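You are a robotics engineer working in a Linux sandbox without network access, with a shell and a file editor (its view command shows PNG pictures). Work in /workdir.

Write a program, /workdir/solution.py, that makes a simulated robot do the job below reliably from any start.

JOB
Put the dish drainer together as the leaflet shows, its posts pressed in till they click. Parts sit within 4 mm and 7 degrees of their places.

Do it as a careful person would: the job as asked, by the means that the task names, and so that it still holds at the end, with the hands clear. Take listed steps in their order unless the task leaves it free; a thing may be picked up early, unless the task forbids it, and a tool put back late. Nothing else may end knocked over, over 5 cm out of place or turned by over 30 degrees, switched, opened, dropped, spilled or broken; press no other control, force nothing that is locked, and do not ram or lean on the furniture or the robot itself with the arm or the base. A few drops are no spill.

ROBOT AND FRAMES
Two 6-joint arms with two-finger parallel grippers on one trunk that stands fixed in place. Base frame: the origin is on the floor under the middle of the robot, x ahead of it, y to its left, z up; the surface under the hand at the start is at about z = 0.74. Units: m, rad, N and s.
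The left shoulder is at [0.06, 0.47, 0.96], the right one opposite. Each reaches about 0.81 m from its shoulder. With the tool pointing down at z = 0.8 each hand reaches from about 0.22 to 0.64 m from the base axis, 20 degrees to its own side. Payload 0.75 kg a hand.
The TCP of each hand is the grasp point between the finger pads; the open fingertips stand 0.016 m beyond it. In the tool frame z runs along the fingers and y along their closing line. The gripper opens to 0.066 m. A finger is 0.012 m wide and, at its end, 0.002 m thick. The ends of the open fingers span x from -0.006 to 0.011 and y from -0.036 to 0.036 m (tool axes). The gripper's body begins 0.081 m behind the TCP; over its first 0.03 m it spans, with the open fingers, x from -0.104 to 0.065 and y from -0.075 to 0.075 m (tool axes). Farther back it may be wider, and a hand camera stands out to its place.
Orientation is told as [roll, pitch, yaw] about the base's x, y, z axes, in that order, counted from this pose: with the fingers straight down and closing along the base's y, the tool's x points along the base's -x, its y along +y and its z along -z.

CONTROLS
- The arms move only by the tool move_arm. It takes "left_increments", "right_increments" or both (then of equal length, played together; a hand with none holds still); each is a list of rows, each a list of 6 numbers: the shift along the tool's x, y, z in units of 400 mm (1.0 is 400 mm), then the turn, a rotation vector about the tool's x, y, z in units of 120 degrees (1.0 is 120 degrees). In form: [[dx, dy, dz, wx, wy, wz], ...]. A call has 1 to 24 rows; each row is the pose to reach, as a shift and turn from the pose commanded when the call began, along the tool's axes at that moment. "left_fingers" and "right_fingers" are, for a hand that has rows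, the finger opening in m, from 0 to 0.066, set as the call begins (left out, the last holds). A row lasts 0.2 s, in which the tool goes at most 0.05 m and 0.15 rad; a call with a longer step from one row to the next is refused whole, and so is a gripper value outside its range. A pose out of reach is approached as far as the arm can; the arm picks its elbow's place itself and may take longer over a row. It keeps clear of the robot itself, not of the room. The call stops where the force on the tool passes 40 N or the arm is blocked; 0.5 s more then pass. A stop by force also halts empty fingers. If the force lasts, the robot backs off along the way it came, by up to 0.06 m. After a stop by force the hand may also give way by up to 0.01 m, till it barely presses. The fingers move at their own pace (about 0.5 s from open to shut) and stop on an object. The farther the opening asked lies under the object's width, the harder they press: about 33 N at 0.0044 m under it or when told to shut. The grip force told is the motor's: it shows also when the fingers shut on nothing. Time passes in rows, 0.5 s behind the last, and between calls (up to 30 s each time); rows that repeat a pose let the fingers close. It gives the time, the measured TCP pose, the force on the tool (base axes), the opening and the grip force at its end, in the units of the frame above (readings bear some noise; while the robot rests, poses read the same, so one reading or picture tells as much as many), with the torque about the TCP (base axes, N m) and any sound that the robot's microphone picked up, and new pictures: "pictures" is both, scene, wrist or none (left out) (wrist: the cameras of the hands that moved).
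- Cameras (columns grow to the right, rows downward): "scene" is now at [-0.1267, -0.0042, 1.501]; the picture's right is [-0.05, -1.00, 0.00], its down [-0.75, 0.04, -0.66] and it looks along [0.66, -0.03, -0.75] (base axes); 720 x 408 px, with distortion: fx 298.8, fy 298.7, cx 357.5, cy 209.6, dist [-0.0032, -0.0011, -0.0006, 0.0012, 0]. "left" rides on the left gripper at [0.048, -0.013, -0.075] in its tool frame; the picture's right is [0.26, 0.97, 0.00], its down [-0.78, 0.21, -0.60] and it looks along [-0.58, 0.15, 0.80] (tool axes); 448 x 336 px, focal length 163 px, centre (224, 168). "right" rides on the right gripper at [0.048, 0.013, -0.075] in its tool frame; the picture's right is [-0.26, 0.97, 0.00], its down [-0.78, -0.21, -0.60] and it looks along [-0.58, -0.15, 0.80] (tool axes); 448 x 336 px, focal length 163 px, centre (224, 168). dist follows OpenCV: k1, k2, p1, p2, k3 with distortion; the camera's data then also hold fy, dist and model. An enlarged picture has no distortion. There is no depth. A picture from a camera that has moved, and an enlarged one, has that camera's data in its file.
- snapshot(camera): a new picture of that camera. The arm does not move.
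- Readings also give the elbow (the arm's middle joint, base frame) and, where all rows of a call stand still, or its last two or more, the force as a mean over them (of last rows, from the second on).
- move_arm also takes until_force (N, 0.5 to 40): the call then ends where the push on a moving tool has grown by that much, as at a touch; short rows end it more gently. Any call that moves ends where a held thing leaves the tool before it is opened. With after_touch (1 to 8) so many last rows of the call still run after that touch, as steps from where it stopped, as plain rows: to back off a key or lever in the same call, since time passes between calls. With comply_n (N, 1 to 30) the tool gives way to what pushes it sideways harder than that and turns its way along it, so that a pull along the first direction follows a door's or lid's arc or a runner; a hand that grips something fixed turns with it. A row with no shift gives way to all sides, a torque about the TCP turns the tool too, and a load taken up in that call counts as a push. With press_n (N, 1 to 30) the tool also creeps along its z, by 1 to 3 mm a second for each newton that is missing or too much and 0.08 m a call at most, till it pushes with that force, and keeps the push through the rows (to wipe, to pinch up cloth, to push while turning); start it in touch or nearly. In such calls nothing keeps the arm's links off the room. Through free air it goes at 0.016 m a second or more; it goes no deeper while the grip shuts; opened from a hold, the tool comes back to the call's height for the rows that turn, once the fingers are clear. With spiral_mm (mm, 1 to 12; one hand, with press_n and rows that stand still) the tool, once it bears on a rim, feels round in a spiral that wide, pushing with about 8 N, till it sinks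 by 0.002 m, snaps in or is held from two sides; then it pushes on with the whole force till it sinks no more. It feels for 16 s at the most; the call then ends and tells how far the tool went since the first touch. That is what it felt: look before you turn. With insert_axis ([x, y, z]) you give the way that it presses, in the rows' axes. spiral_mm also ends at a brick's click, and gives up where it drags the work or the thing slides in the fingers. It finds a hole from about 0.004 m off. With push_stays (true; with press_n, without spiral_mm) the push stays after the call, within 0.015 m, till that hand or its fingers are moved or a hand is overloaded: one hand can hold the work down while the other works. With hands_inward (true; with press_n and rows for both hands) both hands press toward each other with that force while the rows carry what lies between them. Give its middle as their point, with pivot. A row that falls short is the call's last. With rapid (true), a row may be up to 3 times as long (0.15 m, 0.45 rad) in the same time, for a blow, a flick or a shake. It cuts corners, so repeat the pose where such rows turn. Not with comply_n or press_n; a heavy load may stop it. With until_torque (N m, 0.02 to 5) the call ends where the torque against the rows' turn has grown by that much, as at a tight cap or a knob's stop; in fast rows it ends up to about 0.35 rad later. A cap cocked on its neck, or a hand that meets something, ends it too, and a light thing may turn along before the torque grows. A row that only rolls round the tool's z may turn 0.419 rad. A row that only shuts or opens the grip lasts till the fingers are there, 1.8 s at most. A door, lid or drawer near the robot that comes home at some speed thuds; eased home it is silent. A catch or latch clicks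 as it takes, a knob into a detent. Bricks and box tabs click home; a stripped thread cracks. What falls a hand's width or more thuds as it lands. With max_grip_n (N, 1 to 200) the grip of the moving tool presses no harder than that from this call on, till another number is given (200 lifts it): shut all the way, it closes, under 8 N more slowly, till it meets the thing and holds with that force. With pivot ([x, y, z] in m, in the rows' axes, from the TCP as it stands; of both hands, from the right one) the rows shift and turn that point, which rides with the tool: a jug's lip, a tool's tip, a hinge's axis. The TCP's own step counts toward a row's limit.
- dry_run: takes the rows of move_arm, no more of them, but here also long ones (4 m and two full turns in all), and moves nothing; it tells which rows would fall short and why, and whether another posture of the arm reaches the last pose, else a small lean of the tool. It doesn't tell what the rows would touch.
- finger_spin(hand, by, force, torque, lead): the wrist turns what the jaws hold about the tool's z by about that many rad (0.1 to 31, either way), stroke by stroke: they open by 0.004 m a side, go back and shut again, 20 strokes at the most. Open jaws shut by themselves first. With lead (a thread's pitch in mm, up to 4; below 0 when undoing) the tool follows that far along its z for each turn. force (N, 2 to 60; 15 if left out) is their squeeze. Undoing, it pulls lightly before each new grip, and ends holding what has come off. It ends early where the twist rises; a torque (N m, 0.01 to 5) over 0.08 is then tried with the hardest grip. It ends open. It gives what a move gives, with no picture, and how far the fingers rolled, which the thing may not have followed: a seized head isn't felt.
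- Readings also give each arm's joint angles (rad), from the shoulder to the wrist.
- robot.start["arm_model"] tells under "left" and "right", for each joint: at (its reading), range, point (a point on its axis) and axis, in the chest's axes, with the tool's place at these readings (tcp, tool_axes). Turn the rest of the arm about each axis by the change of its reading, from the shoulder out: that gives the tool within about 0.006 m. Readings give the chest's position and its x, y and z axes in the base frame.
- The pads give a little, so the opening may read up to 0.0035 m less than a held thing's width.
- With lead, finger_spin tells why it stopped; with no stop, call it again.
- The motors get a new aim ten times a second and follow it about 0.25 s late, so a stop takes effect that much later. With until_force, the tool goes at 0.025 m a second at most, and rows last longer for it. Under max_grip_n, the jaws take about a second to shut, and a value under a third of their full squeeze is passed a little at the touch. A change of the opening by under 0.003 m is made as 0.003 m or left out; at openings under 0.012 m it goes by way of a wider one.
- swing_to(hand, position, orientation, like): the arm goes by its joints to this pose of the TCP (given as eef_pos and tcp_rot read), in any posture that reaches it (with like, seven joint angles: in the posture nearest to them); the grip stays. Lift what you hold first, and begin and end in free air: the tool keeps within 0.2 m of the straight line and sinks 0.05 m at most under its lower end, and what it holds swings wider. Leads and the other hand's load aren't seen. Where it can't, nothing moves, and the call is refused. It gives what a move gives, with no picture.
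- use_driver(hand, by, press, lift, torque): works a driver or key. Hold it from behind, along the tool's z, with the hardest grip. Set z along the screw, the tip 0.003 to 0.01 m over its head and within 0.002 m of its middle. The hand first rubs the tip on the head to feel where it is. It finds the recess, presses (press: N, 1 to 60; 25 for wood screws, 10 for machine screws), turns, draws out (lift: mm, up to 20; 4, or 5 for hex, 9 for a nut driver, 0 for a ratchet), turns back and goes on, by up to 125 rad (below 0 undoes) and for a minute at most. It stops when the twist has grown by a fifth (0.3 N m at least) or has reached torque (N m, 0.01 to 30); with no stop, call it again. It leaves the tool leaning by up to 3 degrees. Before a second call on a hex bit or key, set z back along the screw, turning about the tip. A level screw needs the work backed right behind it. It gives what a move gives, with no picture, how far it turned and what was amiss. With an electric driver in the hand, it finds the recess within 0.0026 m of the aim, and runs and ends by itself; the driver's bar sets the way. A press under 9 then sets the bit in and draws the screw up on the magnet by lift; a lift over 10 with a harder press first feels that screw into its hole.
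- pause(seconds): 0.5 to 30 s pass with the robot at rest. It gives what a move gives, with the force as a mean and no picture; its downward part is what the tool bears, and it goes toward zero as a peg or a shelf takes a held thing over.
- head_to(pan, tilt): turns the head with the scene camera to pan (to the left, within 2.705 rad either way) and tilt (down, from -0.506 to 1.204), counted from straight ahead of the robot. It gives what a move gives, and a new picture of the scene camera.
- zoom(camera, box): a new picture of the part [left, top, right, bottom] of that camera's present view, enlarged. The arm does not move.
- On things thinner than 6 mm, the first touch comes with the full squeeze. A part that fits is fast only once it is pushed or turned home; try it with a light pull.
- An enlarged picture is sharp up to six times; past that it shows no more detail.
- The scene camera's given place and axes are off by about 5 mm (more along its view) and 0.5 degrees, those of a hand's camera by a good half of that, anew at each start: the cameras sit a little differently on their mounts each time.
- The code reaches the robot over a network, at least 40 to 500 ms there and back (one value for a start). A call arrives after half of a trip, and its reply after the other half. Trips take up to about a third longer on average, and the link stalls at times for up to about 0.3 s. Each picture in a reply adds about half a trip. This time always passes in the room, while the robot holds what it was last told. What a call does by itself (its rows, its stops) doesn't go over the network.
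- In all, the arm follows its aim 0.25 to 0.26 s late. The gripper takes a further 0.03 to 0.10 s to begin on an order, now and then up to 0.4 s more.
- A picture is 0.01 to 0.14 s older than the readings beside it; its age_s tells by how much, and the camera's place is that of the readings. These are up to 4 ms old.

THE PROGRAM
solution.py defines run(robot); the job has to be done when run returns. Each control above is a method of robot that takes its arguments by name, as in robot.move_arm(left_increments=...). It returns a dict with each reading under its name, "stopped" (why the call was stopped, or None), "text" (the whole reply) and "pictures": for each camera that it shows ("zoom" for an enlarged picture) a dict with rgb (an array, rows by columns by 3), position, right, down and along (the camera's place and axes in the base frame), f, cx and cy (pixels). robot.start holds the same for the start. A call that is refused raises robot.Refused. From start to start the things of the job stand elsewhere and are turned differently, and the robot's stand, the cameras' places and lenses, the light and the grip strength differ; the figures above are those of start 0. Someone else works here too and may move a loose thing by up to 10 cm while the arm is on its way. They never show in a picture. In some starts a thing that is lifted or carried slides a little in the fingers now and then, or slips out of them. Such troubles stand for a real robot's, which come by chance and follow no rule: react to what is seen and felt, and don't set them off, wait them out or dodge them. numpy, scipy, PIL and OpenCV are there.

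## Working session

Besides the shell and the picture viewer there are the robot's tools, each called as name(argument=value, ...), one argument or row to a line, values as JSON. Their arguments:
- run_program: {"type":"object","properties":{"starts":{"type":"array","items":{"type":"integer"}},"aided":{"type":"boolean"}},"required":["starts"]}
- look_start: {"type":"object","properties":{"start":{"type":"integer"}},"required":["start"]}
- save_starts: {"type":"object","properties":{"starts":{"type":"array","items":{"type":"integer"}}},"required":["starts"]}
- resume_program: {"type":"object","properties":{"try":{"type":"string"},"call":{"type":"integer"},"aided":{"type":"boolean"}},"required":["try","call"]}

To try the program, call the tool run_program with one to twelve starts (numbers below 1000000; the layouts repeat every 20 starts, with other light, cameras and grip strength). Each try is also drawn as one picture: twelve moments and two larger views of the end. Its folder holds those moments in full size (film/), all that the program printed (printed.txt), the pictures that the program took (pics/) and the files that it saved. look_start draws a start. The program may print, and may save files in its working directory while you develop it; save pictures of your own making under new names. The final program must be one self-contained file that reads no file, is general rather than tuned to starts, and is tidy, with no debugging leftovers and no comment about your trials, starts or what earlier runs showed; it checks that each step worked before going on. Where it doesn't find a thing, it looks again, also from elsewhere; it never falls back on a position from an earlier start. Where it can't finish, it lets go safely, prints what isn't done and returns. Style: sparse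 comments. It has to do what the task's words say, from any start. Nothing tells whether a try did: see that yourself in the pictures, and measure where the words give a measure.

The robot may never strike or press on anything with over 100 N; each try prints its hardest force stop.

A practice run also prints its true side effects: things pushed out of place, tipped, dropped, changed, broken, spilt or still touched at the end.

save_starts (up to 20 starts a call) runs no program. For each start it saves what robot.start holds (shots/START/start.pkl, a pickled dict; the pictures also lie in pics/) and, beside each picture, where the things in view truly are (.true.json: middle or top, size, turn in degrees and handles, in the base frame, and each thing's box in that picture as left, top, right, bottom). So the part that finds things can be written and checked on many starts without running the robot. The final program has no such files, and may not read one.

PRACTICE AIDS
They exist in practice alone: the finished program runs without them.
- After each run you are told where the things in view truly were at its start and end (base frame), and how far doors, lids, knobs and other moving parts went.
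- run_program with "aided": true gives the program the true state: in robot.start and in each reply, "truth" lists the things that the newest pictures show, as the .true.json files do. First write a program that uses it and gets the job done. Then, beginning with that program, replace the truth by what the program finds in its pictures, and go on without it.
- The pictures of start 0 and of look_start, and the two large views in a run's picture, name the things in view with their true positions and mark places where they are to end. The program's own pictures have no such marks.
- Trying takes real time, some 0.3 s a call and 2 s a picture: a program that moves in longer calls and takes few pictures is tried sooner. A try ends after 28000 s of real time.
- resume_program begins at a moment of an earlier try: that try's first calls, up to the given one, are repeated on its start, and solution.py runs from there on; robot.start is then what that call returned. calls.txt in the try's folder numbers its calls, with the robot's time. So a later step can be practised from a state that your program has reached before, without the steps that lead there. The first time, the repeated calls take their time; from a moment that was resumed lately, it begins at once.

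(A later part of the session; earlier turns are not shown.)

```bash
cd /workdir/dev; cat s1_core.py s2_models.py
```

```text
import copy

import numpy as np
import cv2
from scipy.linalg import block_diag
from scipy.spatial import ConvexHull
from scipy.spatial.transform import Rotation

MM = 0.001
DEG = np.pi / 180
TABLE = 0.74
EX, EY, EZ = np.eye(3)
DOWN = np.diag([-1.0, 1.0, -1.0])
RNG = np.random.default_rng(0)


# ---------------------------------------------------------------- geometry

def rot(v):
    return cv2.Rodrigues(np.asarray(v, float))[0]


def rotvec(R):
    return Rotation.from_matrix(R).as_rotvec()


def frame(p=(0, 0, 0), R=None):
    T = np.eye(4)
    T[:3, 3] = p
    if R is not None:
        T[:3, :3] = R
    return T


def flat(x, y, z, yaw=0.0):
    return frame((x, y, z), rot((0, 0, yaw)))


def inv(T):
    return frame(-T[:3, :3].T @ T[:3, 3], T[:3, :3].T)


def apply(T, P):
    return np.asarray(P, float) @ T[:3, :3].T + T[:3, 3]


def apply_each(frames, p):
    return frames[..., :3, :3] @ p + frames[..., :3, 3]


def twist(x):
    return frame(x[:3], rot(x[3:6]))


def untwist(T):
    return np.r_[T[:3, 3], rotvec(T[:3, :3])]


def nudged(T, x):
    """T shifted and turned about its own origin, along the outer frame's axes."""
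    return frame(T[:3, 3] + x[:3], rot(x[3:6]) @ T[:3, :3])


def gap(A, B):
    """The nudge that takes A to B."""
    return np.r_[B[:3, 3] - A[:3, 3], rotvec(B[:3, :3] @ A[:3, :3].T)]


def raised(T, dz):
    return frame(T[:3, 3] + dz * EZ, T[:3, :3])


def along(T, dz):
    return T @ frame(dz * EZ)


def norm(v):
    return np.linalg.norm(v, axis=-1)


def unit(v):
    v = np.asarray(v, float)
    return v / np.maximum(norm(v), 1e-12)[..., None]


def wrap(a):
    return (a + np.pi) % (2 * np.pi) - np.pi


def yaw_of(T):
    return np.arctan2(T[1, 0] - T[0, 1], T[0, 0] + T[1, 1])


def tilt_of(T):
    return np.arccos(np.clip(T[2, 2], -1, 1))


def corners(lo, hi):
    return np.array([(x, y, z) for x in (lo[0], hi[0]) for y in (lo[1], hi[1]) for z in (lo[2], hi[2])], float)


def solid(points):
    """A convex body as rows (n, d) with n.p + d <= 0 inside."""
    return np.unique(ConvexHull(points).equations.round(7), axis=0)


def box(lo, hi):
    return solid(corners(lo, hi))


def prism(x, y, r, z0, z1):
    a = np.arange(8) * np.pi / 4
    return solid([(x + r * np.cos(t), y + r * np.sin(t), z) for t in a for z in (z0, z1)])


def placed(T, solids):
    back = inv(T)
    return [s @ back for s in solids]


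def distance(P, solids):
    """The least distance of the points from the bodies (a little short near corners)."""
    return min((s[:, :3] @ P.T + s[:, 3:]).max(0).min() for s in solids) if len(P) and solids else 1.0


def hidden(eye, P, solids):
    out = np.zeros(len(P), bool)
    D = P - eye
    length = norm(D)
    for s in solids:
        rate = D @ s[:, :3].T
        rate[np.abs(rate) < 1e-12] = 1e-12
        t = -(s[:, :3] @ eye + s[:, 3]) / rate
        enter = np.where(rate < 0, t, 0).max(1).clip(0)
        leave = np.where(rate > 0, t, 1).min(1).clip(None, 1)
        out |= (leave - enter) * length > 0.8 * MM
    return out


# ---------------------------------------------------------------- edges
# A row holds a point, its tangent, its outward side, the picture channel that
# shows it, and the sign of that channel's outward change (0: either).

ANY, LIGHT, TEAL, YELLOW = range(4)


def edge_rows(P, T, out, channel, sign):
    E = np.zeros((len(P), 11))
    E[:, :3], E[:, 3:6], E[:, 6:9], E[:, 9], E[:, 10] = P, T, out, channel, sign
    return E


def line(a, b, step=3 * MM):
    a, b = np.array(a, float), np.array(b, float)
    n = max(1, int(round(norm(b - a) / step)))
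    return a + np.outer((np.arange(n) + 0.5) / n, b - a), np.tile(unit(b - a), (n, 1))


def arc(centre, r, u=EX, v=EY, a0=0.0, a1=2 * np.pi, n=12):
    a = a0 + (a1 - a0) * (np.arange(n) + 0.5) / n
    c, s = np.cos(a)[:, None], np.sin(a)[:, None]
    return centre + r * (c * u + s * v), c * v - s * u


def segment(a, b, out, channel=ANY, sign=0, step=3 * MM):
    return edge_rows(*line(a, b, step), out, channel, sign)


def ring(centre, r, channel=ANY, sign=0, u=EX, v=EY, n=12):
    P, T = arc(np.array(centre, float), r, u, v, n=n)
    return edge_rows(P, T, (P - centre) / r, channel, sign)


def tube(curve, r, eye, channel=ANY, sign=0):
    C, T = curve
    side = unit(np.cross(T, C - eye))
    r = np.reshape(r, (-1, 1))
    return np.vstack([edge_rows(C + s * r * side, T, s * side, channel, sign) for s in (1, -1)])


def ball(centre, r, eye, channel=ANY, sign=0, n=20):
    d = unit(centre - eye)
    u = unit(np.cross(d, EZ + 0.01 * EX))
    return ring(centre, r, channel, sign, u, np.cross(d, u), n)


# ---------------------------------------------------------------- pictures

class View:
    BINS = 16

    def __init__(self, picture):
        self.rgb = np.asarray(picture["rgb"])
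        self.h, self.w = self.rgb.shape[:2]
        self.f = picture["f"]
        self.centre = np.array([picture["cx"], picture["cy"]]) - 0.5
        axes = np.array([picture[k] for k in ("right", "down", "along")], float).T
        self.told = frame(picture["position"], Rotation.from_matrix(axes).as_matrix())
        self.pose = self.told
        self.cache = {}

    def pixels(self, P):
        """Pixels of points given in the camera's frame."""
        return self.centre + self.f * P[..., :2] / np.maximum(P[..., 2:], 0.005)

    def project(self, P):
        return self.pixels(apply(inv(self.pose), P))

    def rays(self, uv):
        xy = (np.atleast_2d(uv) - self.centre) / self.f
        return np.c_[xy, np.ones(len(xy))] @ self.pose[:3, :3].T

    def on_level(self, uv, z):
        d = self.rays(uv)
        return self.pose[:3, 3] + d * ((z - self.pose[2, 3]) / d[:, 2])[:, None]

    def inside(self, uv, margin=2):
        return ((uv > margin) & (uv < np.array([self.w, self.h]) - 1 - margin)).all(-1)

    def logs(self):
        if "logs" not in self.cache:
            self.cache["logs"] = np.log(cv2.GaussianBlur(self.rgb.astype(np.float32), (0, 0), 0.7) + 12)
        return self.cache["logs"]

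    def channel(self, which):
        r, g, b = cv2.split(self.logs())
        if which == LIGHT:
            return np.exp((r + g + b) / 3)
        if which == TEAL:
            return np.clip((g + b) / 2 - r, -0.1, 0.7)
        return np.clip((r + g) / 2 - b, 0.2, 1.6)

    def slope(self, which):
        if ("slope", which) not in self.cache:
            if which == ANY:
                g = self.slope(LIGHT)
                for other in (0.7 * self.slope(TEAL), 0.7 * self.slope(YELLOW)):
                    g = np.where((norm(other) > norm(g))[..., None], other, g)
            else:
                plane = self.channel(which)
                g = np.dstack([cv2.Sobel(plane, -1, 1, 0), cv2.Sobel(plane, -1, 0, 1)]) / 8
                if which == LIGHT:
                    g /= cv2.GaussianBlur(plane, (0, 0), 4)[..., None]
            self.cache["slope", which] = g
        return self.cache["slope", which]

    def response(self, which, spread):
        """Edge evidence by direction, widened by `spread` pixels; maps shrink as it grows."""
        if ("raw", which) not in self.cache:
            g = self.slope(which)
            size = norm(g) + 1e-6
            weight = size ** 2 / (size ** 2 + 0.035 ** 2)
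            maps = []
            for k in range(self.BINS):
                a = 2 * np.pi * k / self.BINS
                c = (g[..., 0] * np.float32(np.cos(a)) + g[..., 1] * np.float32(np.sin(a))) / size
                c = np.square(c if which == ANY else np.maximum(c, 0))
                maps.append(np.square(np.square(c)) * weight)
            self.cache["raw", which] = maps
        if (which, spread) not in self.cache:
            shrink = max(1, spread // 2)
            maps = []
            for m in self.cache["raw", which]:
                if spread > 1:
                    m = cv2.dilate(cv2.blur(m, (2, 2)), np.ones((spread | 1, spread | 1), np.uint8))[::shrink, ::shrink]
                maps.append(cv2.GaussianBlur(m, (0, 0), 0.6 * spread / shrink))
            maps = np.array(maps)
            maps -= 0.6 * maps.mean(0)
            self.cache[which, spread] = np.pad(maps, ((0, 0), (1, 1), (1, 1))), shrink
        return self.cache[which, spread]


class Sight:
    """The visible edges of one thing in one view; `place(x)` is the thing in the camera's frame."""

    def __init__(self, view, edges, place, blockers=(), weight=1.0):
        self.view, self.edges, self.place, self.blockers, self.weight = view, edges, place, blockers, weight

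    def prepare(self, x):
        T = self.place(x)
        E = self.edges(inv(T)[:3, 3])
        P = apply(T, E[:, :3])
        uv = self.view.pixels(P)
        keep = (P[:, 2] > 0.02) & self.view.inside(uv)
        keep[keep] = ~hidden(np.zeros(3), P[keep], self.blockers)
        E, P, uv = E[keep], P[keep], uv[keep]
        tangent = self.view.pixels(P + 1e-4 * E[:, 3:6] @ T[:3, :3].T) - uv
        out = self.view.pixels(P + 1e-4 * E[:, 6:9] @ T[:3, :3].T) - uv
        n = unit(tangent)[:, ::-1] * (1, -1)
        n *= np.where((n * out).sum(1) * np.where(E[:, 10] < 0, -1, 1) < 0, -1, 1)[:, None]
        keep = norm(tangent) * P[:, 2] / self.view.f > 0.12e-4
        self.E, self.uv, self.normal, self.depth = E[keep], uv[keep], n[keep], P[keep, 2]
        return len(self.E)

    def jacobian(self, x, steps):
        J = np.zeros((len(self.E), 2, len(x)))
        for k in np.flatnonzero(steps):
            y = x.copy()
            y[k] += 0.01 * steps[k]
            J[:, :, k] = 100 * (self.view.pixels(apply(self.place(y), self.E[:, :3])) - self.uv)
        return J

    def evidence(self, uv, spread, rows=slice(None)):
        """Summed response for each set of pixels in uv (sets, points, 2)."""
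        total = np.zeros(len(uv))
        normal, channel = self.normal[rows], self.E[rows, 9]
        k = np.round(np.arctan2(normal[:, 1], normal[:, 0]) * View.BINS / (2 * np.pi)).astype(int) % View.BINS
        for which in np.unique(channel):
            maps, shrink = self.view.response(int(which), spread)
            m = channel == which
            ij = (uv[:, m] / shrink + 1.5).astype(int)
            total += maps[k[m], ij[..., 1].clip(0, maps.shape[1] - 1), ij[..., 0].clip(0, maps.shape[2] - 1)].sum(1)
        return total

    def offsets(self, reach):
        """For each point the distance along its normal to the picture's edge, and how clear that edge is."""
        d = np.arange(-reach - 1, reach + 1.1, 0.5)
        at = (self.uv[:, None] + d[None, :, None] * self.normal[:, None]).astype(np.float32)
        rise = np.zeros(at.shape[:2])
        for which in np.unique(self.E[:, 9]):
            m = self.E[:, 9] == which
            g = cv2.remap(self.view.slope(int(which)), at[m], None, cv2.INTER_CUBIC)
            r = (g * self.normal[m, None]).sum(2)
            r = np.abs(r) if which == ANY else np.maximum(r, 0)
            rise[m] = r * (r / (norm(g) + 1e-6)) ** 2
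        mid, before, after = rise[:, 1:-1], rise[:, :-2], rise[:, 2:]
        clear = mid ** 2 / (mid ** 2 + 0.03 ** 2)
        merit = (mid >= before) * (mid > after) * np.sqrt(mid) * np.exp(-(d[1:-1] / reach) ** 2)
        i, j = np.arange(len(mid)), merit.argmax(1)
        bend = np.minimum(before[i, j] - 2 * mid[i, j] + after[i, j], -1e-9)
        fine = np.clip(0.25 * (before[i, j] - after[i, j]) / bend, -0.25, 0.25)
        return d[1:-1][j] + fine, clear[i, j] * (merit[i, j] > 0)


class Fit:
    """Finds the x (prior: zero mean, deviations sigma) that lays the sights' edges on the pictures."""

    def __init__(self, sights, sigma, x=None):
        self.sights = sights
        self.sigma = np.array(sigma, float)
        self.x = np.zeros(len(self.sigma)) if x is None else np.array(x, float)
        self.cov = np.diag(self.sigma ** 2)
        self.support, self.count = 0.0, 0

    def seen(self):
        return [s for s in self.sights if s.prepare(self.x)]

    def find(self, tries=1500):
        sights = self.seen()
        if sights:
            doubt = np.median(np.concatenate([norm(norm(s.jacobian(self.x, self.sigma))) for s in sights]))
            self.search([s for s in (16, 8, 4) if s < 0.7 * doubt] + [2], tries).refine()
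        return self

    def search(self, spreads, tries):
        scale = np.where(self.sigma > 0, self.sigma, 1)
        root = np.diag((self.sigma > 0) * 1.0)
        for spread in spreads:
            sights = self.seen()
            count = sum(len(s.E) for s in sights)
            if not count:
                break
            rows = slice(None, None, 1 + count // 260)
            J = [s.jacobian(self.x, self.sigma)[rows] for s in sights]
            points = sum(len(j) * s.weight for j, s in zip(J, sights))
            motion = sum(j.reshape(-1, len(scale)).T @ j.reshape(-1, len(scale)) for j in J) / sum(map(len, J))
            local = np.linalg.cholesky(np.linalg.inv(motion / spread ** 2 + 2 * np.eye(len(scale)))) * (self.sigma > 0)[:, None]
            if spread != spreads[0]:
                root = 1.5 * local

            def score(Z):
                total = sum(s.weight * s.evidence(s.uv[rows] + (Z @ j.reshape(-1, len(scale)).T).reshape(len(Z), -1, 2),
                                                  spread, rows) for s, j in zip(sights, J))
                return total / points - 0.004 * ((Z + self.x / scale) ** 2).sum(1)

            Z = RNG.normal(size=(tries if spread == spreads[0] else 300, len(scale))) @ root.T
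            Z[0] = 0
            S = score(Z)
            for keep, size in ((40, 1.0), (30, 0.8), (20, 0.6), (10, 0.45), (6, 0.3), (4, 0.2)):
                best = np.argsort(-S)[:keep]
                new = Z[RNG.choice(best, 300)] + size * RNG.normal(size=(300, len(scale))) @ local.T
                Z, S = np.vstack([Z[best], new]), np.r_[S[best], score(new)]
            self.x = self.x + Z[S.argmax()] * self.sigma
        return self

    def refine(self, reaches=(4, 3, 2, 2, 1.5)):
        scale = np.where(self.sigma > 0, self.sigma, 1)
        for reach in reaches:
            sights = self.seen()
            if not sights:
                self.support = 0.0
                break
            A = np.vstack([(s.jacobian(self.x, self.sigma) * s.normal[:, :, None]).sum(1) for s in sights])
            found = [s.offsets(reach) for s in sights]
            d, clear = (np.concatenate(c) for c in zip(*found))
            trust = np.concatenate([s.weight / (1 + (0.25 * MM * s.view.f / s.depth) ** 2) for s in sights])
            z = np.zeros(len(scale))
            for _ in range(5):
                w = trust * clear / (1 + ((d - A @ z) / (0.35 * reach)) ** 2) ** 2
                H = A.T @ (A * w[:, None]) + np.eye(len(z))
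                z = np.linalg.solve(H, A.T @ (w * d) - self.x / scale)
            self.x = self.x + z * self.sigma
            self.cov = np.linalg.inv(H) * np.outer(self.sigma, self.sigma)
            hits = clear * (np.abs(d - A @ z) < 1.2)
            self.support, self.count = hits.mean(), len(hits)
            for s, h in zip(sights, np.split(hits, np.cumsum([len(s.E) for s in sights])[:-1])):
                s.hits = h
        return self


# ---------------------------------------------------------------- the gripper

def mm(*v):
    return np.array(v, float) * MM


def slab(lo, hi, step=5):
    """Points on the surface of a box given in mm."""
    axes = [np.linspace(a, b, int(np.ceil((b - a) / step)) + 1) for a, b in zip(lo, hi)]
    P = np.stack(np.meshgrid(*axes), -1).reshape(-1, 3)
    return P[((P == lo) | (P == hi)).any(1)] * MM


def rod(a, b, r):
    cube = corners(-r * np.ones(3), r * np.ones(3))
    return solid(np.vstack([a + cube, b + cube]))


class Gripper:
    """In the tool's frame; the finger is the one on the +y side, with its pad at y = 0."""
    tip = mm((-2, 0, 16), (9, 0, 16), (-2, 3, 16), (9, 3.5, 16))
    knuckle = mm((-19, 0, -30), (26, 0, -30), (-12, 24, -30), (19, 24, -30))
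    root = corners(mm(-22, 0, -81), mm(27, 27, -30))
    boxes = [((-30, -75, -112), (32, 75, -81)), ((-110, -24, -140), (-30, 24, -81)),
             ((36, -24, -98), (66, 24, -68)), ((-38, -38, -235), (38, 38, -112))]
    core = mm((3, 0, 8, 7), (3, 0, -10, 14), (3, 0, -30, 22), (3, 0, -55, 24), (0, 0, -90, 28), (0, 50, -96, 20), (0, -50, -96, 20),
              (-80, 0, -110, 26), (50, 0, -83, 15))
    finger = [solid(np.vstack([tip, knuckle])), solid(root)]
    shade = solid(mm((-1.3, 0, 16), (8, 0, 16), (8, 3.4, 16), (-1.3, 2, 16), (24, 33, -60), (24, 0, -60), (-28, 0, -60), (-20, 30, -60)))
    body = [box(mm(*lo), mm(*hi)) for lo, hi in boxes]
    body_cloud = np.vstack([slab(lo, hi, 12) for lo, hi in boxes])

    @classmethod
    def both(cls, P, width):
        P = P + width / 2 * EY
        return np.vstack([P, P * (1, -1, 1)])

    @classmethod
    def fingers(cls, width):
        """What the fingers hide from a camera."""
        solids = placed(frame(width / 2 * EY), [cls.shade])
        return solids + [s * (1, -1, 1, 1) for s in solids]

    @classmethod
    def outline(cls, width):
        return np.vstack([cls.both(np.vstack([cls.tip, cls.knuckle, cls.root]), width)]
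                         + [corners(mm(*lo), mm(*hi)) for lo, hi in cls.boxes])

    @classmethod
    def cloud(cls, width):
        t = np.linspace(0, 1, 12)[:, None, None]
        rings = (1 - t) * cls.tip + t * cls.knuckle
        P = np.vstack([rings.reshape(-1, 3), ((rings + rings[:, [1, 3, 0, 2]]) / 2).reshape(-1, 3), slab((-22, 0, -81), (27, 27, -30), 9)])
        return np.vstack([cls.both(P, width), cls.body_cloud])

    @classmethod
    def distance(cls, P, width):
        """How near the points come to the gripper."""
        P = P[(np.abs(P - mm(-22, 0, -110)) < mm(120, 110, 160)).all(1)]
        folded = np.c_[P[:, 0], np.abs(P[:, 1]) - width / 2, P[:, 2]]
        return min(distance(folded, cls.finger), distance(P[P[:, 2] < -0.035], cls.body))

    @staticmethod
    def edges(width):
        E = []
        for s in (1, -1):
            near, far = mm(8.0, s * 3.45, 16) + s * width / 2 * EY, mm(-1.3, 0, 16) + s * width / 2 * EY
            back, inner = mm(4.3, s * 7.8, -20), mm(-7.07, s * 2.0, -20)
            E.append(segment(near + 0.05 * back, near + back, (1, 0.3 * s, 0), LIGHT, 1, 1.5 * MM))
            E.append(segment(far + 0.05 * inner, far + inner, -s * EY, LIGHT, 1, 1.5 * MM))
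            E.append(segment(far, far + mm(9, 0, 0), (0, -s, 0.3), LIGHT, 1, 1.5 * MM))
        return np.vstack(E)


# ---------------------------------------------------------------- the kit
# Sizes in mm. Each thing's origin is the middle of its underside.

def join(curves):
    return tuple(np.vstack(c) for c in zip(*curves))


def column(x, y, r, z0, z1):
    return np.vstack([arc(mm(x, y, z), r * MM, n=8)[0] for z in np.linspace(z0, z1, int((z1 - z0) / 5) + 2)])


def walls(a, b, z0, z1, t, x=0.0, y=0.0):
    return [((x - a, y - b, z0), (x - a + t, y + b, z1)), ((x + a - t, y - b, z0), (x + a, y + b, z1)),
            ((x - a, y - b, z0), (x + a, y - b + t, z1)), ((x - a, y + b - t, z0), (x + a, y + b, z1))]


def box_edges(eye, lo, hi, channel, sign, step=3):
    """The outline of a box in `channel`, and its creases in any."""
    lo, hi, E = mm(*lo), mm(*hi), []
    for k in range(3):
        i, j = (k + 1) % 3, (k + 2) % 3
        for si in (-1, 1):
            for sj in (-1, 1):
                a, b, out = lo.copy(), hi.copy(), np.zeros(3)
                a[i] = b[i] = hi[i] if si > 0 else lo[i]
                a[j] = b[j] = hi[j] if sj > 0 else lo[j]
                out[i], out[j] = si, sj
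                facing = int(si * (eye[i] - a[i]) > 0) + int(sj * (eye[j] - a[j]) > 0)
                if facing:
                    E.append(segment(a, b, out, *((channel, sign) if facing == 1 else (ANY, 0)), step * MM))
    return np.vstack(E)


def frame_edges(a, b, z, channel=ANY, sign=0, x=0.0, y=0.0, trim=0.0, step=3):
    c, E = mm(x, y, z), []
    for out, run, d, half in ((EX, EY, a, b), (-EX, EY, a, b), (EY, EX, b, a), (-EY, EX, b, a)):
        mid, arm = c + out * d * MM, run * (half - trim) * MM
        E.append(segment(mid - arm, mid + arm, out, channel, sign, step * MM))
    return np.vstack(E)


class Grasp:
    """The tool's pose in a thing's frame, for fingers that close along `closing` on `point`."""

    def __init__(self, point, closing, approach, width, cost, depth=4.0, slack=8.0, side=3.0):
        R = np.c_[np.cross(closing, approach), closing, approach]
        self.pad = mm(side, 0, depth)
        self.pose = frame(mm(*point) - R @ self.pad, R)
        self.width = width * MM
        self.opening = min((width + 2 * slack) * MM, 0.066)
        self.cost = cost + 0.5 * (np.arccos(np.clip(-approach[2], -1, 1)) / (35 * DEG)) ** 2


def fan(point, closing, width, cost, pitches, approach=-EZ, **options):
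    """Grasps that lean about the closing line, with the hand either way round."""
    return [Grasp(point, s * closing, rot(p * DEG * closing) @ approach, width, cost, **options) for p in pitches for s in (1, -1)]


class Shape:
    boxes, columns, floors = (), (), ()
    folds = 2
    trust = 0.6
    falls = pokes = ()

    def __init__(self):
        self.solids = [box(mm(*lo), mm(*hi)) for lo, hi in list(self.boxes) + list(self.floors)]
        self.solids += [prism(*mm(x, y, r, z0, z1 - 1.2)) for x, y, r, z0, z1 in self.columns]
        self.cloud = np.vstack([slab(*b) for b in self.boxes] + [column(*c) for c in self.columns])
        self.measure()

    def measure(self):
        self.flats = [box(mm(*lo), mm(*hi)) for lo, hi in self.floors]
        P = np.vstack([self.cloud] + [corners(mm(*lo), mm(*hi)) for lo, hi in self.floors])
        self.hull = P[ConvexHull(P).vertices]
        self.envelope = solid(self.hull)
        self.middle = (P.min(0) + P.max(0)) / 2
        self.turns = np.array([flat(0, 0, 0, 2 * np.pi * k / self.folds) for k in range(self.folds)])
        self.grasps = self.holds()

    def holds(self):
        return []

    def rests(self, fallen):
        """The ways it can stand or lie, each with the turn after which it looks the same."""
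        ways = [(np.eye(3), 2 * np.pi / self.folds)] + [(rot(np.array(v) * DEG), 2 * np.pi) for v in self.falls if fallen]
        floor = TABLE if self.floors else TABLE + 0.007
        return [(frame((0, 0, floor - (self.hull @ R[2]).min()), R), period) for R, period in ways]

    def visible(self, eye):
        E = self.edges(eye)
        return E[~hidden(eye, E[:, :3], self.solids)]


class Base(Shape):
    HOOPS = [(-144.2 + 30 * k, -31.9) for k in range(6)]
    POSTS = [(-127.2 + 84 * k, 74.1) for k in range(4)]
    PEGS, WELL, FLOOR = (55.0, -31.9), (123.1, -31.9), 8.0
    floors = [((-163, -108, 0), (163, 108, FLOOR))]
    boxes = walls(164, 109, 0, 19, 3) + walls(31.5, 55.5, FLOOR, 21.5, 2, *WELL)
    columns = ([(x, y + s, 7.3, 8, 26) for x, y in HOOPS for s in (-45, 45)] + [(x, y, 9.4, 8, 24) for x, y in POSTS]
               + [(55.0, -31.9 + s, 3, 8, 20) for s in (-24, 24)])
    folds, trust = 1, 0.5

    def edges(self, eye):
        E = []
        for x, y, r, _, z in self.columns:
            if r > 5:
                bore, drop = (3.1, 1.0) if r < 8 else (4.5, 0.65)
                E.append(ring(mm(x, y, z - drop), bore * MM, LIGHT, 1))
            E.append(ring(mm(x, y, z), (r if r > 5 else 2.07) * MM, LIGHT, -1, n=12 if r > 5 else 6))
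        for out, run, d, half in ((EX, EY, 162.5, 90), (-EX, EY, 162.5, 90), (EY, EX, 107.9, 145), (-EY, EX, 107.9, 145)):
            if eye @ out < d * MM:
                mid = out * d * MM + mm(0, 0, 18.2)
                rim = tube(line(mid - run * half * MM, mid + run * half * MM, 6 * MM), 2 * MM, eye, LIGHT, 1)
                E.append(rim[rim[:, 6:9] @ (out + 0.3 * EZ) > 0])
        return np.vstack(E + [frame_edges(32.3, 56.35, 22.2, LIGHT, -1, *self.WELL, trim=5, step=5)])


class Hoop(Shape):
    feet = mm((0, 45, 0), (0, -45, 0))
    trust, falls = 0.52, [(0, 90, 0)]

    def __init__(self):
        y, z, r = mm(45, 85, 22.5)
        parts = [line((0, r - y, z), (0, y - r, z))]
        for s in (-1, 1):
            parts += [line((0, s * y, 0.001), (0, s * y, 0.03), 2 * MM), line((0, s * y, 0.03), (0, s * y, z - r)),
                      arc(np.array([0, s * (y - r), z - r]), r, s * EY, EZ, 0, np.pi / 2, 7)]
        self.wire = join(parts)
        self.cloud = np.vstack([self.wire[0] + 3 * MM * d for d in (EX, -EX, EY, -EY, EZ)] + [self.feet])
        path = mm((0, -45, 0), (0, -45, 71), (0, -31, 85), (0, 31, 85), (0, 45, 71), (0, 45, 0))
        self.solids = [rod(a, b, 2.2 * MM) for a, b in zip(path, path[1:])] + [prism(*mm(0, y, 4.2, 15, 18.5)) for y in (-45, 45)]
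        self.measure()

    def holds(self):
        # A pinch on the straight bar lets the hoop swing; the bend does not.
        return fan((0, 40.5, 76.5), EX, 6, 0.0, range(-60, 61, 10))

    def edges(self, eye):
        ends = np.vstack([ring(foot + 0.8 * MM * EZ, 2.95 * MM, n=10) for foot in self.feet])
        return np.vstack([tube(self.wire, 2.95 * MM, eye), ends[(ends[:, 6:9] * unit((eye - ends[:, :3]) * (1, 1, 0))).sum(1) > 0.5]])

    def visible(self, eye):
        return self.edges(eye)


class Dish(Shape):
    boxes = walls(25, 42, 0, 26, 2.8) + [((-25, -42, 0), (25, 42, 2.5))]
    feet = mm((0, 24, 3), (0, -24, 3))
    falls = [(0, 90, 0), (90, 0, 0), (180, 0, 0)]

    def holds(self):
        pitches = range(-48, 49, 12)
        return (fan((23.5, 0, 19), EX, 3, 0.0, pitches, depth=7) + fan((0, 40.5, 19), EY, 3, 0.3, pitches, depth=7)
                + fan((0, 0, 15), EX, 50, 0.0, pitches, depth=7))

    def edges(self, eye):
        return np.vstack([box_edges(eye, (-25.05, -42.1, 0), (25.05, 42.1, 26), YELLOW, -1), frame_edges(22.1, 39.1, 26)]
                         + [ring(mm(0, y, 3), 4.85 * MM, YELLOW, 1) for y in (-24, 24)])


class Cup(Shape):
    SLOTS = (-17.0, 17.0)
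    boxes = (walls(28, 52, 0, 80, 2.8) + [((-28, -52, 0), (28, 52, 2.5))]
             + [((x - 2, y - 4, 3), (x + 2, y + 4, 79)) for y in SLOTS for x in (-23, 23)])
    feet = mm((25, 49, 80), (-25, 49, 80), (25, -49, 80), (-25, -49, 80))
    falls = Dish.falls

    def holds(self):
        pitches = range(-48, 49, 12)
        return (fan((0, 0, 62), EX, 56, 0.0, pitches) + fan((0, 28, 62), EX, 56, 0.6, pitches)
                + fan((26.5, 0, 71), EX, 3, 0.8, pitches, depth=6) + fan((0, 50.5, 71), EY, 3, 1.0, pitches, depth=6))

    def edges(self, eye):
        return np.vstack([box_edges(eye, (-28, -52, 0), (28, 52, 80), TEAL, -1), frame_edges(25.1, 49.1, 80)])


class Divider(Shape):
    boxes = [((-24.4, -1.4, 0), (24.4, 1.4, 73.5)), ((-12, -1.4, 73.5), (12, 1.4, 98))]
    feet = mm((24, 0, 0), (-24, 0, 0), (24, 0, 74), (-24, 0, 74))
    trust, falls = 0.5, [(90, 0, 0)]

    def holds(self):
        return fan((0, 0, 90), EY, 3, 0.0, range(-60, 61, 10), depth=6)

    def edges(self, eye):
        w, z, t, r, h, b = mm(24.5, 73.8, 13, 7.2, 100, 1.5)
        parts = [(line((r - t, 0, h), (t - r, 0, h), 2 * MM), EZ), (line((0.004 - w, 0, 0), (w - 0.004, 0, 0)), -EZ)]
        for s in (-1, 1):
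            bend = arc(np.array([s * (t - r), 0, h - r]), r, s * EX, EZ, 0, np.pi / 2, 4)
            parts += [(line((s * w, 0, 0.004), (s * w, 0, z)), s * EX), (line((s * w, 0, z), (s * t, 0, z), 2 * MM), EZ),
                      (line((s * t, 0, z), (s * t, 0, h - r), 2 * MM), s * EX), (bend, unit(bend[0] - (s * (t - r), 0, h - r)))]
        E = np.vstack([edge_rows(P, T, out, ANY, 0) for (P, T), out in parts])
        near = 1.0 if eye[1] > 0 else -1.0
        side = np.where(((eye - E[:, :3]) * E[:, 6:9]).sum(1) > 0, -near, near)
        E[:, 1], E[:, 7] = side * b, side
        return E


class Post(Shape):
    columns = [(0, 0, 4, 0, 13), (0, 0, 7.3, 13, 60), (0, 0, 6.5, 58, 98), (0, 0, 7.3, 98, 108), (0, 0, 4, 108, 111)]
    feet = mm((0, 0, 0), (0, 0, 20))
    folds, trust, falls = 24, 0.55, [(0, 90, 0)]
    # Ways to put the lowest edge of the nearly shut fingers on its head.
    pokes = [Grasp((0, 0, 111), EY, rot(p * DEG * EY) @ -EZ, 4, 0.0, depth=16, slack=0, side=3.5 - np.clip(0.225 * p, -4.5, 4.5))
             for p in range(-60, 61, 10)]

    def holds(self):
        return fan((0, 0, 84), EY, 13.5, 0.0, range(-70, 71, 10))[::2]

    def edges(self, eye):
        shaft = line(mm(0, 0, 16), mm(0, 0, 94), 3.3 * MM)
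        top = ball(mm(0, 0, 103.3), 7.6 * MM, eye)
        E = [tube(shaft, np.linspace(7.8, 6.35, len(shaft[0])) * MM, eye, TEAL, -1), top[top[:, 8] > -0.3],
             tube(line(mm(0, 0, 2), mm(0, 0, 11), 2 * MM), 3.9 * MM, eye, TEAL, -1)]
        front = unit(eye * (1, 1, 0))
        for z, r, out in ((0.4, 3.5, -EZ), (96.5, 6.9, EZ)):
            E.append(edge_rows(*arc(mm(0, 0, z), r * MM, front, np.cross(EZ, front), -0.8, 0.8, 5), out, TEAL, -1))
        return np.vstack(E)

    def visible(self, eye):
        E = self.edges(eye)
        return E[~hidden(eye, E[:, :3], self.solids[1:2])]


class HoopBoard(Shape):
    HOOPS = [(-90 + 36 * k, 0) for k in range(6)]
    floors = [((-119, -119, 0), (119, 119, 10))]
    columns = [(x, s, 6.8, 10, 36) for x, _ in HOOPS for s in (-45, 45)]
    trust = 0.4

    def edges(self, eye):
        E = [box_edges(eye, (-119.6, -119.6, 0), (119.6, 119.6, 9.8), YELLOW, -1, 8)]
        for x, y, r, _, z in self.columns:
            E += [ring(mm(x, y, z), r * MM, n=8), tube(line(mm(x, y, 14), mm(x, y, 34), 7 * MM), r * MM, eye)]
        return np.vstack(E)


class PostBoard(Shape):
    POSTS = [(-84.5 + 56 * k, 84.5) for k in range(4)]
    DIVIDERS = [(-88, -73), (-88, -21)]
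    floors = HoopBoard.floors
    boxes = [((x - 19.5, y - 7, 10), (x + 19.5, y + 7, 27)) for x, y in DIVIDERS]
    columns = [(x, y, 8, 10, 28) for x, y in POSTS]
    folds, trust = 1, 0.4

    def edges(self, eye):
        return np.vstack([box_edges(eye, (-119.6, -119.6, 0), (119.6, 119.6, 9.8), YELLOW, -1, 8)]
                         + [box_edges(eye, lo, hi, ANY, 0, 5) for lo, hi in self.boxes])
```

```bash
cd /workdir/dev; cat s3_belief.py s4_rig.py
```

```text
# ---------------------------------------------------------------- belief

def spread_of(shift_mm, turn_deg):
    return np.r_[np.broadcast_to(shift_mm, 3) * MM, np.broadcast_to(turn_deg, 3) * DEG]


class Belief:
    """One Gaussian over the calibrations (vectors) and the poses of things (frames)."""

    def __init__(self):
        self.value, self.index, self.cov = {}, {}, np.zeros((0, 0))

    def put(self, key, value, sigma):
        sigma = np.asarray(sigma, float)
        if key not in self.index:
            self.index[key] = slice(len(self.cov), len(self.cov) + len(sigma))
            self.cov = np.pad(self.cov, (0, len(sigma)))
        i = self.index[key]
        self.value[key] = value
        self.cov[i, :] = self.cov[:, i] = 0
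        self.cov[i, i] = np.diag(sigma ** 2) if sigma.ndim == 1 else sigma

    def loosen(self, key, sigma):
        i = self.index[key]
        self.cov[i, i] += np.diag(sigma ** 2) if sigma.ndim == 1 else sigma

    def sigma(self, key):
        return np.sqrt(np.diag(self.cov)[self.index[key]])

    def stepped(self, key, dx):
        v = self.value[key]
        return nudged(v, dx) if v.ndim == 2 else v + dx

    def jacobian(self, pose, keys):
        H = np.zeros((6, len(self.cov)))
        T = pose(self.value)
        for key in keys:
            i = self.index[key]
            for k, e in enumerate(np.eye(i.stop - i.start)):
                D = pose({**self.value, key: self.stepped(key, 1e-4 * e)})
                W = D[:3, :3] @ T[:3, :3].T
                H[:, i.start + k] = 1e4 * np.r_[D[:3, 3] - T[:3, 3], (W - W.T)[[2, 0, 1], [1, 2, 0]] / 2]
        return T, H

    def absorb(self, H, root, fit):
        """Takes in a fit of the quantity H.state + noise = root.x."""
        gain = np.linalg.solve(root, H @ self.cov).T
        dx = gain @ fit.x
        self.cov = self.cov - gain @ (np.eye(len(fit.x)) - fit.cov) @ gain.T
        for key, i in self.index.items():
            self.value[key] = self.stepped(key, dx[i])

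    def snapshot(self):
        return dict(self.value), self.cov.copy()

    def restore(self, saved):
        self.value.update(saved[0])
        n = len(saved[1])
        self.cov[:n, :] = self.cov[:, :n] = 0
        self.cov[:n, :n] = saved[1]


# ---------------------------------------------------------------- arms

JOINTS = [0, 1, 3, 4, 5, 6]


class Chain:
    """Kinematics of one arm as its motors tell it."""

    def __init__(self, model, chest):
        self.range = np.array(model["range"])[JOINTS]
        axis, point = unit(np.array(model["axis"])[JOINTS]), np.array(model["point"])[JOINTS] + chest
        T = np.eye(4)
        axes, points = [], []
        for a, p, q in zip(axis, point, np.array(model["at"])[JOINTS]):
            axes.append(T[:3, :3] @ a)
            points.append(apply(T, p))
            R = rot(-q * a)
            T = T @ frame(p - R @ p, R)
        T = T @ frame(np.array(model["tcp"]) + chest, Rotation.from_matrix(np.array(model["tool_axes"]).T).as_matrix())
        self.sign = np.sign([a[k] for a, k in zip(axes, (2, 1, 1, 2, 1, 2))])
        self.shoulder = points[1]
        self.upper = (points[2] - points[1]) * (1, 0, 1)
        self.fore = norm(points[4] - points[2])
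        self.hand = norm(T[:3, 3] - points[4])
        self.tool = np.round(T[:3, :3])

    def links(self, q):
        a = q * self.sign
        R = rot(a[0] * EZ) @ rot(a[1] * EY)
        elbow = self.shoulder + R @ self.upper
        R = R @ rot(a[2] * EY)
        wrist = elbow + self.fore * R[:, 2]
        R = R @ rot(a[3] * EZ) @ rot(a[4] * EY) @ rot(a[5] * EZ)
        return elbow, wrist, frame(wrist + self.hand * R[:, 2], R @ self.tool)

    def forward(self, q):
        return self.links(q)[2]

    def inverse(self, T):
        """Joints for one pose or a stack of them (elbow up, wrist bent down), and the wrist's distance."""
        d = T[..., :3, 3] - self.hand * T[..., :3, 2] - self.shoulder
        l1, l2, far = norm(self.upper), self.fore, norm(d)
        waist = np.arctan2(d[..., 1], d[..., 0])
        aim = np.arctan2(np.hypot(d[..., 0], d[..., 1]), d[..., 2])
        upper = aim - np.arccos(np.clip((l1 ** 2 + far ** 2 - l2 ** 2) / (2 * l1 * far), -1, 1))
        fore = aim + np.arccos(np.clip((l2 ** 2 + far ** 2 - l1 ** 2) / (2 * l2 * far), -1, 1))
        upper = upper - np.arctan2(self.upper[0], self.upper[2])
        arm = Rotation.from_euler("ZY", np.c_[np.ravel(waist), np.ravel(fore)]).as_matrix().reshape(T[..., :3, :3].shape)
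        W = np.swapaxes(arm, -1, -2) @ T[..., :3, :3] @ self.tool.T
        roll, spin = np.arctan2(W[..., 1, 2], W[..., 0, 2]), np.arctan2(W[..., 2, 1], -W[..., 2, 0])
        bend = np.arccos(np.clip(W[..., 2, 2], -1, 1))
        return np.stack([waist, upper, fore - upper, roll, bend, spin], -1) * self.sign, far


class Arm:
    """An arm whose true pose is its reading corrected by joint offsets and a shift of its base.

    Friction and sag keep each joint behind its command by a lead, which lies outside SLACK while it moves.
    """
    SLACK = {1: (-0.024, 0.007, 0.008), 2: (-0.003, 0.002, 0.002), 4: (-0.002, 0.002, 0.002)}
    STIFFNESS = np.array([200, 300, 200, 50, 90, 15])

    def __init__(self, side, start, belief):
        self.name, self.belief, self.holder = side, belief, None
        self.out = 1 if side == "left" else -1
        self.wall = 0.595 if side == "left" else 0.7
        self.chain = Chain(start["arm_model"][side], np.array(start["chest position"]))
        belief.put(side, np.zeros(15), np.r_[np.array([1.2, 0.6, 0.6, 3, 2.5, 3]) * DEG, [5 * MM] * 3, spread_of((2, 2, 4), 0.4)])
        self.read(start)
        self.whole = View(start["pictures"][side])
        self.mount = inv(self.reading) @ self.whole.told
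        self.command = self.reading
        self.lead = np.zeros(6)
        self.ratings = {}

    def read(self, reply):
        side = self.name
        R = Rotation.from_euler("xyz", reply[side + "_tcp_rot"]).as_matrix() @ DOWN
        self.reading = frame(reply[side + "_eef_pos"], R)
        self.q = self.chain.inverse(self.reading)[0]
        self.force = np.array(reply.get(side + "_mean force", reply[side + "_ft_force"]), float)
        self.width = reply[side + "_grip_width"]

    def true(self, q, values=None):
        cal = (values or self.belief.value)[self.name]
        T = self.chain.forward(q + cal[:6])
        T[:3, 3] += cal[6:9]
        return T

    @property
    def pose(self):
        return self.true(self.q)

    def lens(self, values):
        return self.mount @ twist(values[self.name][9:])

    def joints(self, T):
        cal = self.belief.value[self.name]
        T = np.array(T)
        T[..., :3, 3] -= cal[6:9]
        q, far = self.chain.inverse(T)
        return q - cal[:6], far

    def comfort(self, T):
        """Joints for the pose or poses, and a cost that is infinite out of reach."""
        q, far = self.joints(T)
        lo, hi = self.chain.range.T
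        ok = ((q > lo + 0.07) & (q < hi - 0.07)).all(-1) & (far < 0.592) & (far > 0.16)
        ok &= (q[..., 4] > 0.25) & (np.abs(q[..., 3]) < 1.45) & (np.abs(q[..., 0]) < 2.0)
        ok &= self.out * apply_each(T, -self.chain.hand * EZ)[..., 1] < self.wall - 0.085
        cost = (np.maximum(far - 0.565, 0) / 0.03) ** 2 + 0.4 * q[..., 3] ** 2 + (np.maximum(0.6 - q[..., 4], 0) / 0.35) ** 2
        return q, np.where(ok, cost, np.inf)

    def slope(self, point):
        """How the tool's `point` and its orientation move with each joint."""
        here = self.pose @ frame(point)
        return 1e4 * np.array([gap(here, self.true(self.q + 1e-4 * u) @ frame(point)) for u in np.eye(6)]).T

    def taken_up(self, step):
        """The commands' lead with the slack against `step` taken up."""
        lead = self.lead.copy()
        for j, (down, up, play) in self.SLACK.items():
            if step[j] > 2e-3 and lead[j] < up - play:
                lead[j] = up
            if step[j] < -2e-3 and lead[j] > down + play:
                lead[j] = down
        return lead

    def rows(self, path):
        """The poses to command so that the joints go through `path`."""
        poses, at = [self.command], self.q
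        self.lead = np.clip(self.lead, -np.array([2, 25, 5, 5, 7, 3]) * 1e-3, np.array([2, 8, 8, 5, 2, 3]) * 1e-3)
        for q in path:
            self.lead = self.taken_up(q - at)
            poses += self.bridge(poses[-1], self.chain.forward(q + self.lead))
            at = q
        return poses[1:]

    @staticmethod
    def bridge(A, B):
        x = gap(A, B)
        n = int(max(norm(x[:3]) / 0.048, norm(x[3:]) / 0.145)) + 1
        return [nudged(A, x * k / n) for k in range(1, n + 1)]

    def miss(self, T, point):
        return gap(self.pose @ frame(point), T @ frame(point))

    def step_for(self, wish, point, scale=spread_of(0.5, 0.4), freedom=(0.05,) * 6):
        """The joint step that best moves the tool's `point` by `wish`."""
        J = self.slope(point) / scale[:, None]
        return np.linalg.solve(J.T @ J + np.diag(np.power(freedom, -2)), J.T @ (wish / scale))


# ---------------------------------------------------------------- moving and looking

class Trouble(Exception):
    """A step went wrong; `thing` may not be where it was believed."""

    def __init__(self, message, thing=None):
        super().__init__(message)
        self.thing = thing


class Thing:
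    """Its pose is kept relative to its holder: an arm, another thing, or None for the room."""

    def __init__(self, name, shape):
        self.name, self.shape = name, shape
        self.known = self.clicked = False
        self.holder = self.seat = self.grasp = None

    def chain(self):
        links = [self]
        while links[-1].holder:
            links.append(links[-1].holder)
        return links


class Rig:
    """The robot's calls, and what its pictures tell about where things are."""

    def __init__(self, robot):
        self.robot = robot
        self.belief = Belief()
        self.belief.put("scene", np.zeros(6), spread_of(7, 0.6))
        self.arms = {side: Arm(side, robot.start, self.belief) for side in ("left", "right")}
        self.scene = View(robot.start["pictures"]["scene"])
        self.things = []
        self.clicks = 0

    def take(self, reply):
        for arm in self.arms.values():
            arm.read(reply)
        self.clicks += any(word in str(reply.get("heard")) for word in ("snap", "click"))
        return reply

    def held(self, arm):
        return next((t for t in self.things if t.holder is arm), None)

    def lose(self, part):
        self.put(part, self.where(part), spread_of(5, 5))
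        part.known, part.seat = False, None

    def check_grips(self):
        for arm in self.arms.values():
            part = self.held(arm)
            if part and arm.width < max(part.grasp.width - 5 * MM, 0.8 * MM):
                self.lose(part)
                raise Trouble("the %s has slipped out of the fingers" % part.name, part)

    def send(self, poses, hold=0, width=None, **options):
        """Commands each arm in `poses` through its list; returns why the motion stopped, if it did."""
        total = max(map(len, poses.values())) + hold
        for first in range(0, total, 24):
            call = dict(options)
            for arm, P in poses.items():
                P = (P + P[-1:] * total)[first:min(first + 24, total)]
                steps = [untwist(inv(arm.command) @ T) / np.repeat([0.4, 120 * DEG], 3) for T in P]
                call[arm.name + "_increments"] = np.round(steps, 7).tolist()
                if width is not None and first == 0:
                    call[arm.name + "_fingers"] = float(np.clip(width, 0, 0.066))
                arm.command = P[-1]
            reply = self.take(self.robot.move_arm(**call))
            for arm in self.arms.values():
                if reply["stopped"] and arm in poses:
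                    arm.command = arm.reading
                arm.lead = arm.chain.inverse(arm.command)[0] - arm.q
            self.check_grips()
            if reply["stopped"]:
                return reply["stopped"]
        return None

    def follow(self, arm, path, **options):
        """Takes the arm through a list of joint angles."""
        before = arm.q
        stopped = self.send({arm: arm.rows(path)}, hold=1, **options)
        self.belief.loosen(arm.name, np.r_[[2e-4] * 6, [0.3 * MM] * 3, np.zeros(6)] * np.sqrt(norm(arm.q - before)))
        return stopped

    @staticmethod
    def eased(n):
        t = np.arange(1, n + 1) / n
        return t * t * (3 - 2 * t)

    def joint_line(self, arm, q0, q1, pace=0.028):
        x = gap(arm.chain.forward(q0), arm.chain.forward(q1))
        n = int(max(norm(x[:3]) / pace, norm(x[3:]) / 0.09, np.abs(q1 - q0).max() / 0.1)) + 2
        return [q0 + (q1 - q0) * t for t in self.eased(n)]

    def nudge(self, arm, step, hold=0, **options):
        """Adds a step to the joint commands, so that what a joint lags behind is kept."""
        lead = arm.taken_up(step)
        x = gap(arm.reading, arm.chain.forward(arm.q + step))
        n = 2 + int(max(norm(x[:3]) / 0.005, norm(x[3:]) / 0.03))
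        poses = [arm.command]
        for t in np.arange(1, n + 1) / n:
            poses += arm.bridge(poses[-1], arm.chain.forward(arm.q + lead + t * step))
        return self.send({arm: poses[1:]}, hold, **options)

    def glide(self, arm, T, point=np.zeros(3), stride=0.015, within=0.003):
        """Takes the tool's `point` straight to its place in T, step by step; True once it is there."""
        way = arm.miss(T, point)[:3]
        for _ in range(int(norm(way) / stride) + 5):
            miss = arm.miss(T, point)
            if norm(miss[:3] * (1, 1, 0.7)) < within and norm(miss[3:]) < 7 * within:
                return True
            ahead = miss[:3] @ unit(way)
            wish = 0.7 * miss
            wish[:3] += unit(way) * (np.clip(0.9 * ahead, -stride, stride) - 0.7 * ahead)
            if self.nudge(arm, arm.step_for(wish, point)) or -arm.force @ unit(way) > 14:
                note("  glide blocked", arm.force)  # DEV
                break
        return False

    def push(self, arm, point, force):
        """Adds to the commands what makes the tool's `point` push with `force` more."""
        step = arm.slope(point)[:3].T @ force / arm.STIFFNESS
        return self.send({arm: arm.bridge(arm.command, arm.chain.forward(arm.q + arm.lead + step))}, hold=2)

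    def relax(self, arm):
        self.follow(arm, [arm.q])

    def grip(self, arm, width, rows=4, **options):
        return self.send({arm: [arm.command]}, hold=rows, width=width, **options)

    def put(self, thing, T, sigma, holder=None):
        """Sets the thing's pose in the room, and what it rides on."""
        thing.holder, thing.known = holder, True
        self.belief.put(thing.name, inv(self.where(holder)) @ T, sigma)

    def where(self, thing, values=None):
        values = values or self.belief.value
        if thing is None:
            return np.eye(4)
        if isinstance(thing, Arm):
            return thing.true(thing.q, values)
        return self.where(thing.holder, values) @ values[thing.name]

    def hull(self, thing):
        return apply(self.where(thing), thing.shape.hull)

    def eye(self, camera, values=None):
        values = values or self.belief.value
        if camera == "scene":
            return nudged(self.scene.told, values["scene"])
        arm = self.arms[camera]
        return arm.true(arm.q, values) @ arm.lens(values)

    def view(self, camera, picture):
        view = View(picture)
        view.camera, view.pose = camera, self.eye(camera)
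        return view

    def zoom(self, camera, points, margin=0.02, most=5.5):
        """An enlarged picture that holds the world points, as far as the camera sees them."""
        whole = self.scene if camera == "scene" else self.arms[camera].whole
        P = apply(inv(self.eye(camera)), points)
        size = np.array([whole.w, whole.h], float)
        uv, pad = whole.pixels(P), margin * whole.f / np.maximum(P[:, 2:], 0.05)
        lo, hi = np.clip((uv - pad).min(0), 0, size), np.clip((uv + pad).max(0), 0, size)
        share = min(max(((hi - lo) / size).max(), 1 / most), 0.95)
        middle = np.clip((lo + hi) / 2, share * size / 2, size - share * size / 2)
        window = np.r_[middle - share * size / 2, middle + share * size / 2]
        return self.view(camera, self.robot.zoom(camera=camera, box=window.round(1).tolist())["pictures"]["zoom"])

    def robot_solids(self, camera):
        solids = []
        for side, arm in self.arms.items():
            solids += placed(arm.pose, Gripper.fingers(arm.width) + (Gripper.body if side != camera else []))
            elbow, wrist, _ = arm.chain.links(arm.q)
            solids.append(rod(elbow, wrist, 0.035))
        return solids

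    def blockers(self, view, but):
        solids = self.robot_solids(view.camera)
        for other in self.things:
            if other.known and other not in but:
                solids += placed(self.where(other), other.shape.solids)
        return placed(inv(self.eye(view.camera)), solids)

    def prior(self, view, thing):
        """The thing in the camera's frame, its slope by the state, and the noise beside the state."""
        camera = view.camera
        if thing.holder and thing.holder.name == camera:
            def pose(values):
                return inv(thing.holder.lens(values)) @ values[thing.name]
            shake = spread_of(0.05, 0.02)
        else:
            def pose(values):
                return inv(self.eye(camera, values)) @ self.where(thing, values)
            shake = spread_of(0.1, 0.005) if camera == "scene" else spread_of(0.2, 0.08)
        T, H = self.belief.jacobian(pose, {camera} | {link.name for link in thing.chain()})
        lever = np.eye(6)
        lever[:3, 3:] = np.cross(T[:3, 3], np.eye(3))
        noise = lever @ np.diag(shake ** 2) @ lever.T + np.diag(spread_of((0.2, 0.2, 0.2 + 1.5 * norm(T[:3, 3])), 0.12) ** 2)
        return T, H, noise

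    def match(self, views, thing, slack=None, tries=1500):
        """Fits the thing to the views, starting from the belief widened by `slack`; `accept` takes the result in."""
        priors = [self.prior(view, thing) for view in views]
        H = np.vstack([p[1] for p in priors])
        slack = np.zeros((6, 6)) if slack is None else slack
        own = H[:, self.belief.index[thing.name]]
        S = H @ self.belief.cov @ H.T + own @ slack @ own.T + block_diag(*[p[2] for p in priors])
        root = np.linalg.cholesky(S)
        sights = [Sight(view, thing.shape.visible, lambda x, T=p[0], L=root[6 * k:6 * k + 6]: nudged(T, L @ x), self.blockers(view, [thing]))
                  for k, (view, p) in enumerate(zip(views, priors))]
        fit = Fit(sights, np.ones(len(root))).find(tries)

        def accept():
            self.belief.loosen(thing.name, slack)
            self.belief.absorb(H, root, fit)
        fit.accept = accept
        return fit

    def play(self, thing, shift_mm, turn_deg, point=None):
        """A covariance for a thing that shifts and turns about `point`, by amounts along its own axes."""
        R = self.belief.value[thing.name][:3, :3]
        L = block_diag(R, R)
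        L[:3, 3:] = np.cross(R.T, -R @ (thing.shape.middle if point is None else point)).T
        return L @ np.diag(spread_of(shift_mm, turn_deg) ** 2) @ L.T

    def observe(self, views, thing, *slacks):
        """Updates the thing from the views, allowing it ever more play till it fits well."""
        best = None
        for k, slack in enumerate(slacks or [None]):
            fit = self.match(views, thing, slack, 1500 * (k + 1))
            note("  see", thing.name, [v.camera for v in views], k, fit)  # DEV
            if fit.count > 20 and fit.support > (best.support + 0.03 if best else thing.shape.trust):
                best = fit
                if fit.support > thing.shape.trust + 0.14:
                    break
        if best:
            best.accept()
        return best is not None

    def calibrate_fingers(self, arm):
        view = self.zoom(arm.name, apply(arm.pose, mm((0, -45, 0), (0, 45, 0), (0, 0, 16))), 0.012)
        T, H = self.belief.jacobian(lambda values: inv(arm.lens(values)), [arm.name])
        root = np.linalg.cholesky(H @ self.belief.cov @ H.T + np.diag(spread_of(0.3, 0.3) ** 2))
        edges = Gripper.edges(arm.width)
        fit = Fit([Sight(view, lambda eye: edges, lambda x: nudged(T, root @ x))], np.ones(6)).find(3000)
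        note("  fingers", arm.name, fit)  # DEV
        if fit.support > 0.7:
            self.belief.absorb(H, root, fit)
        return fit.support > 0.7
```

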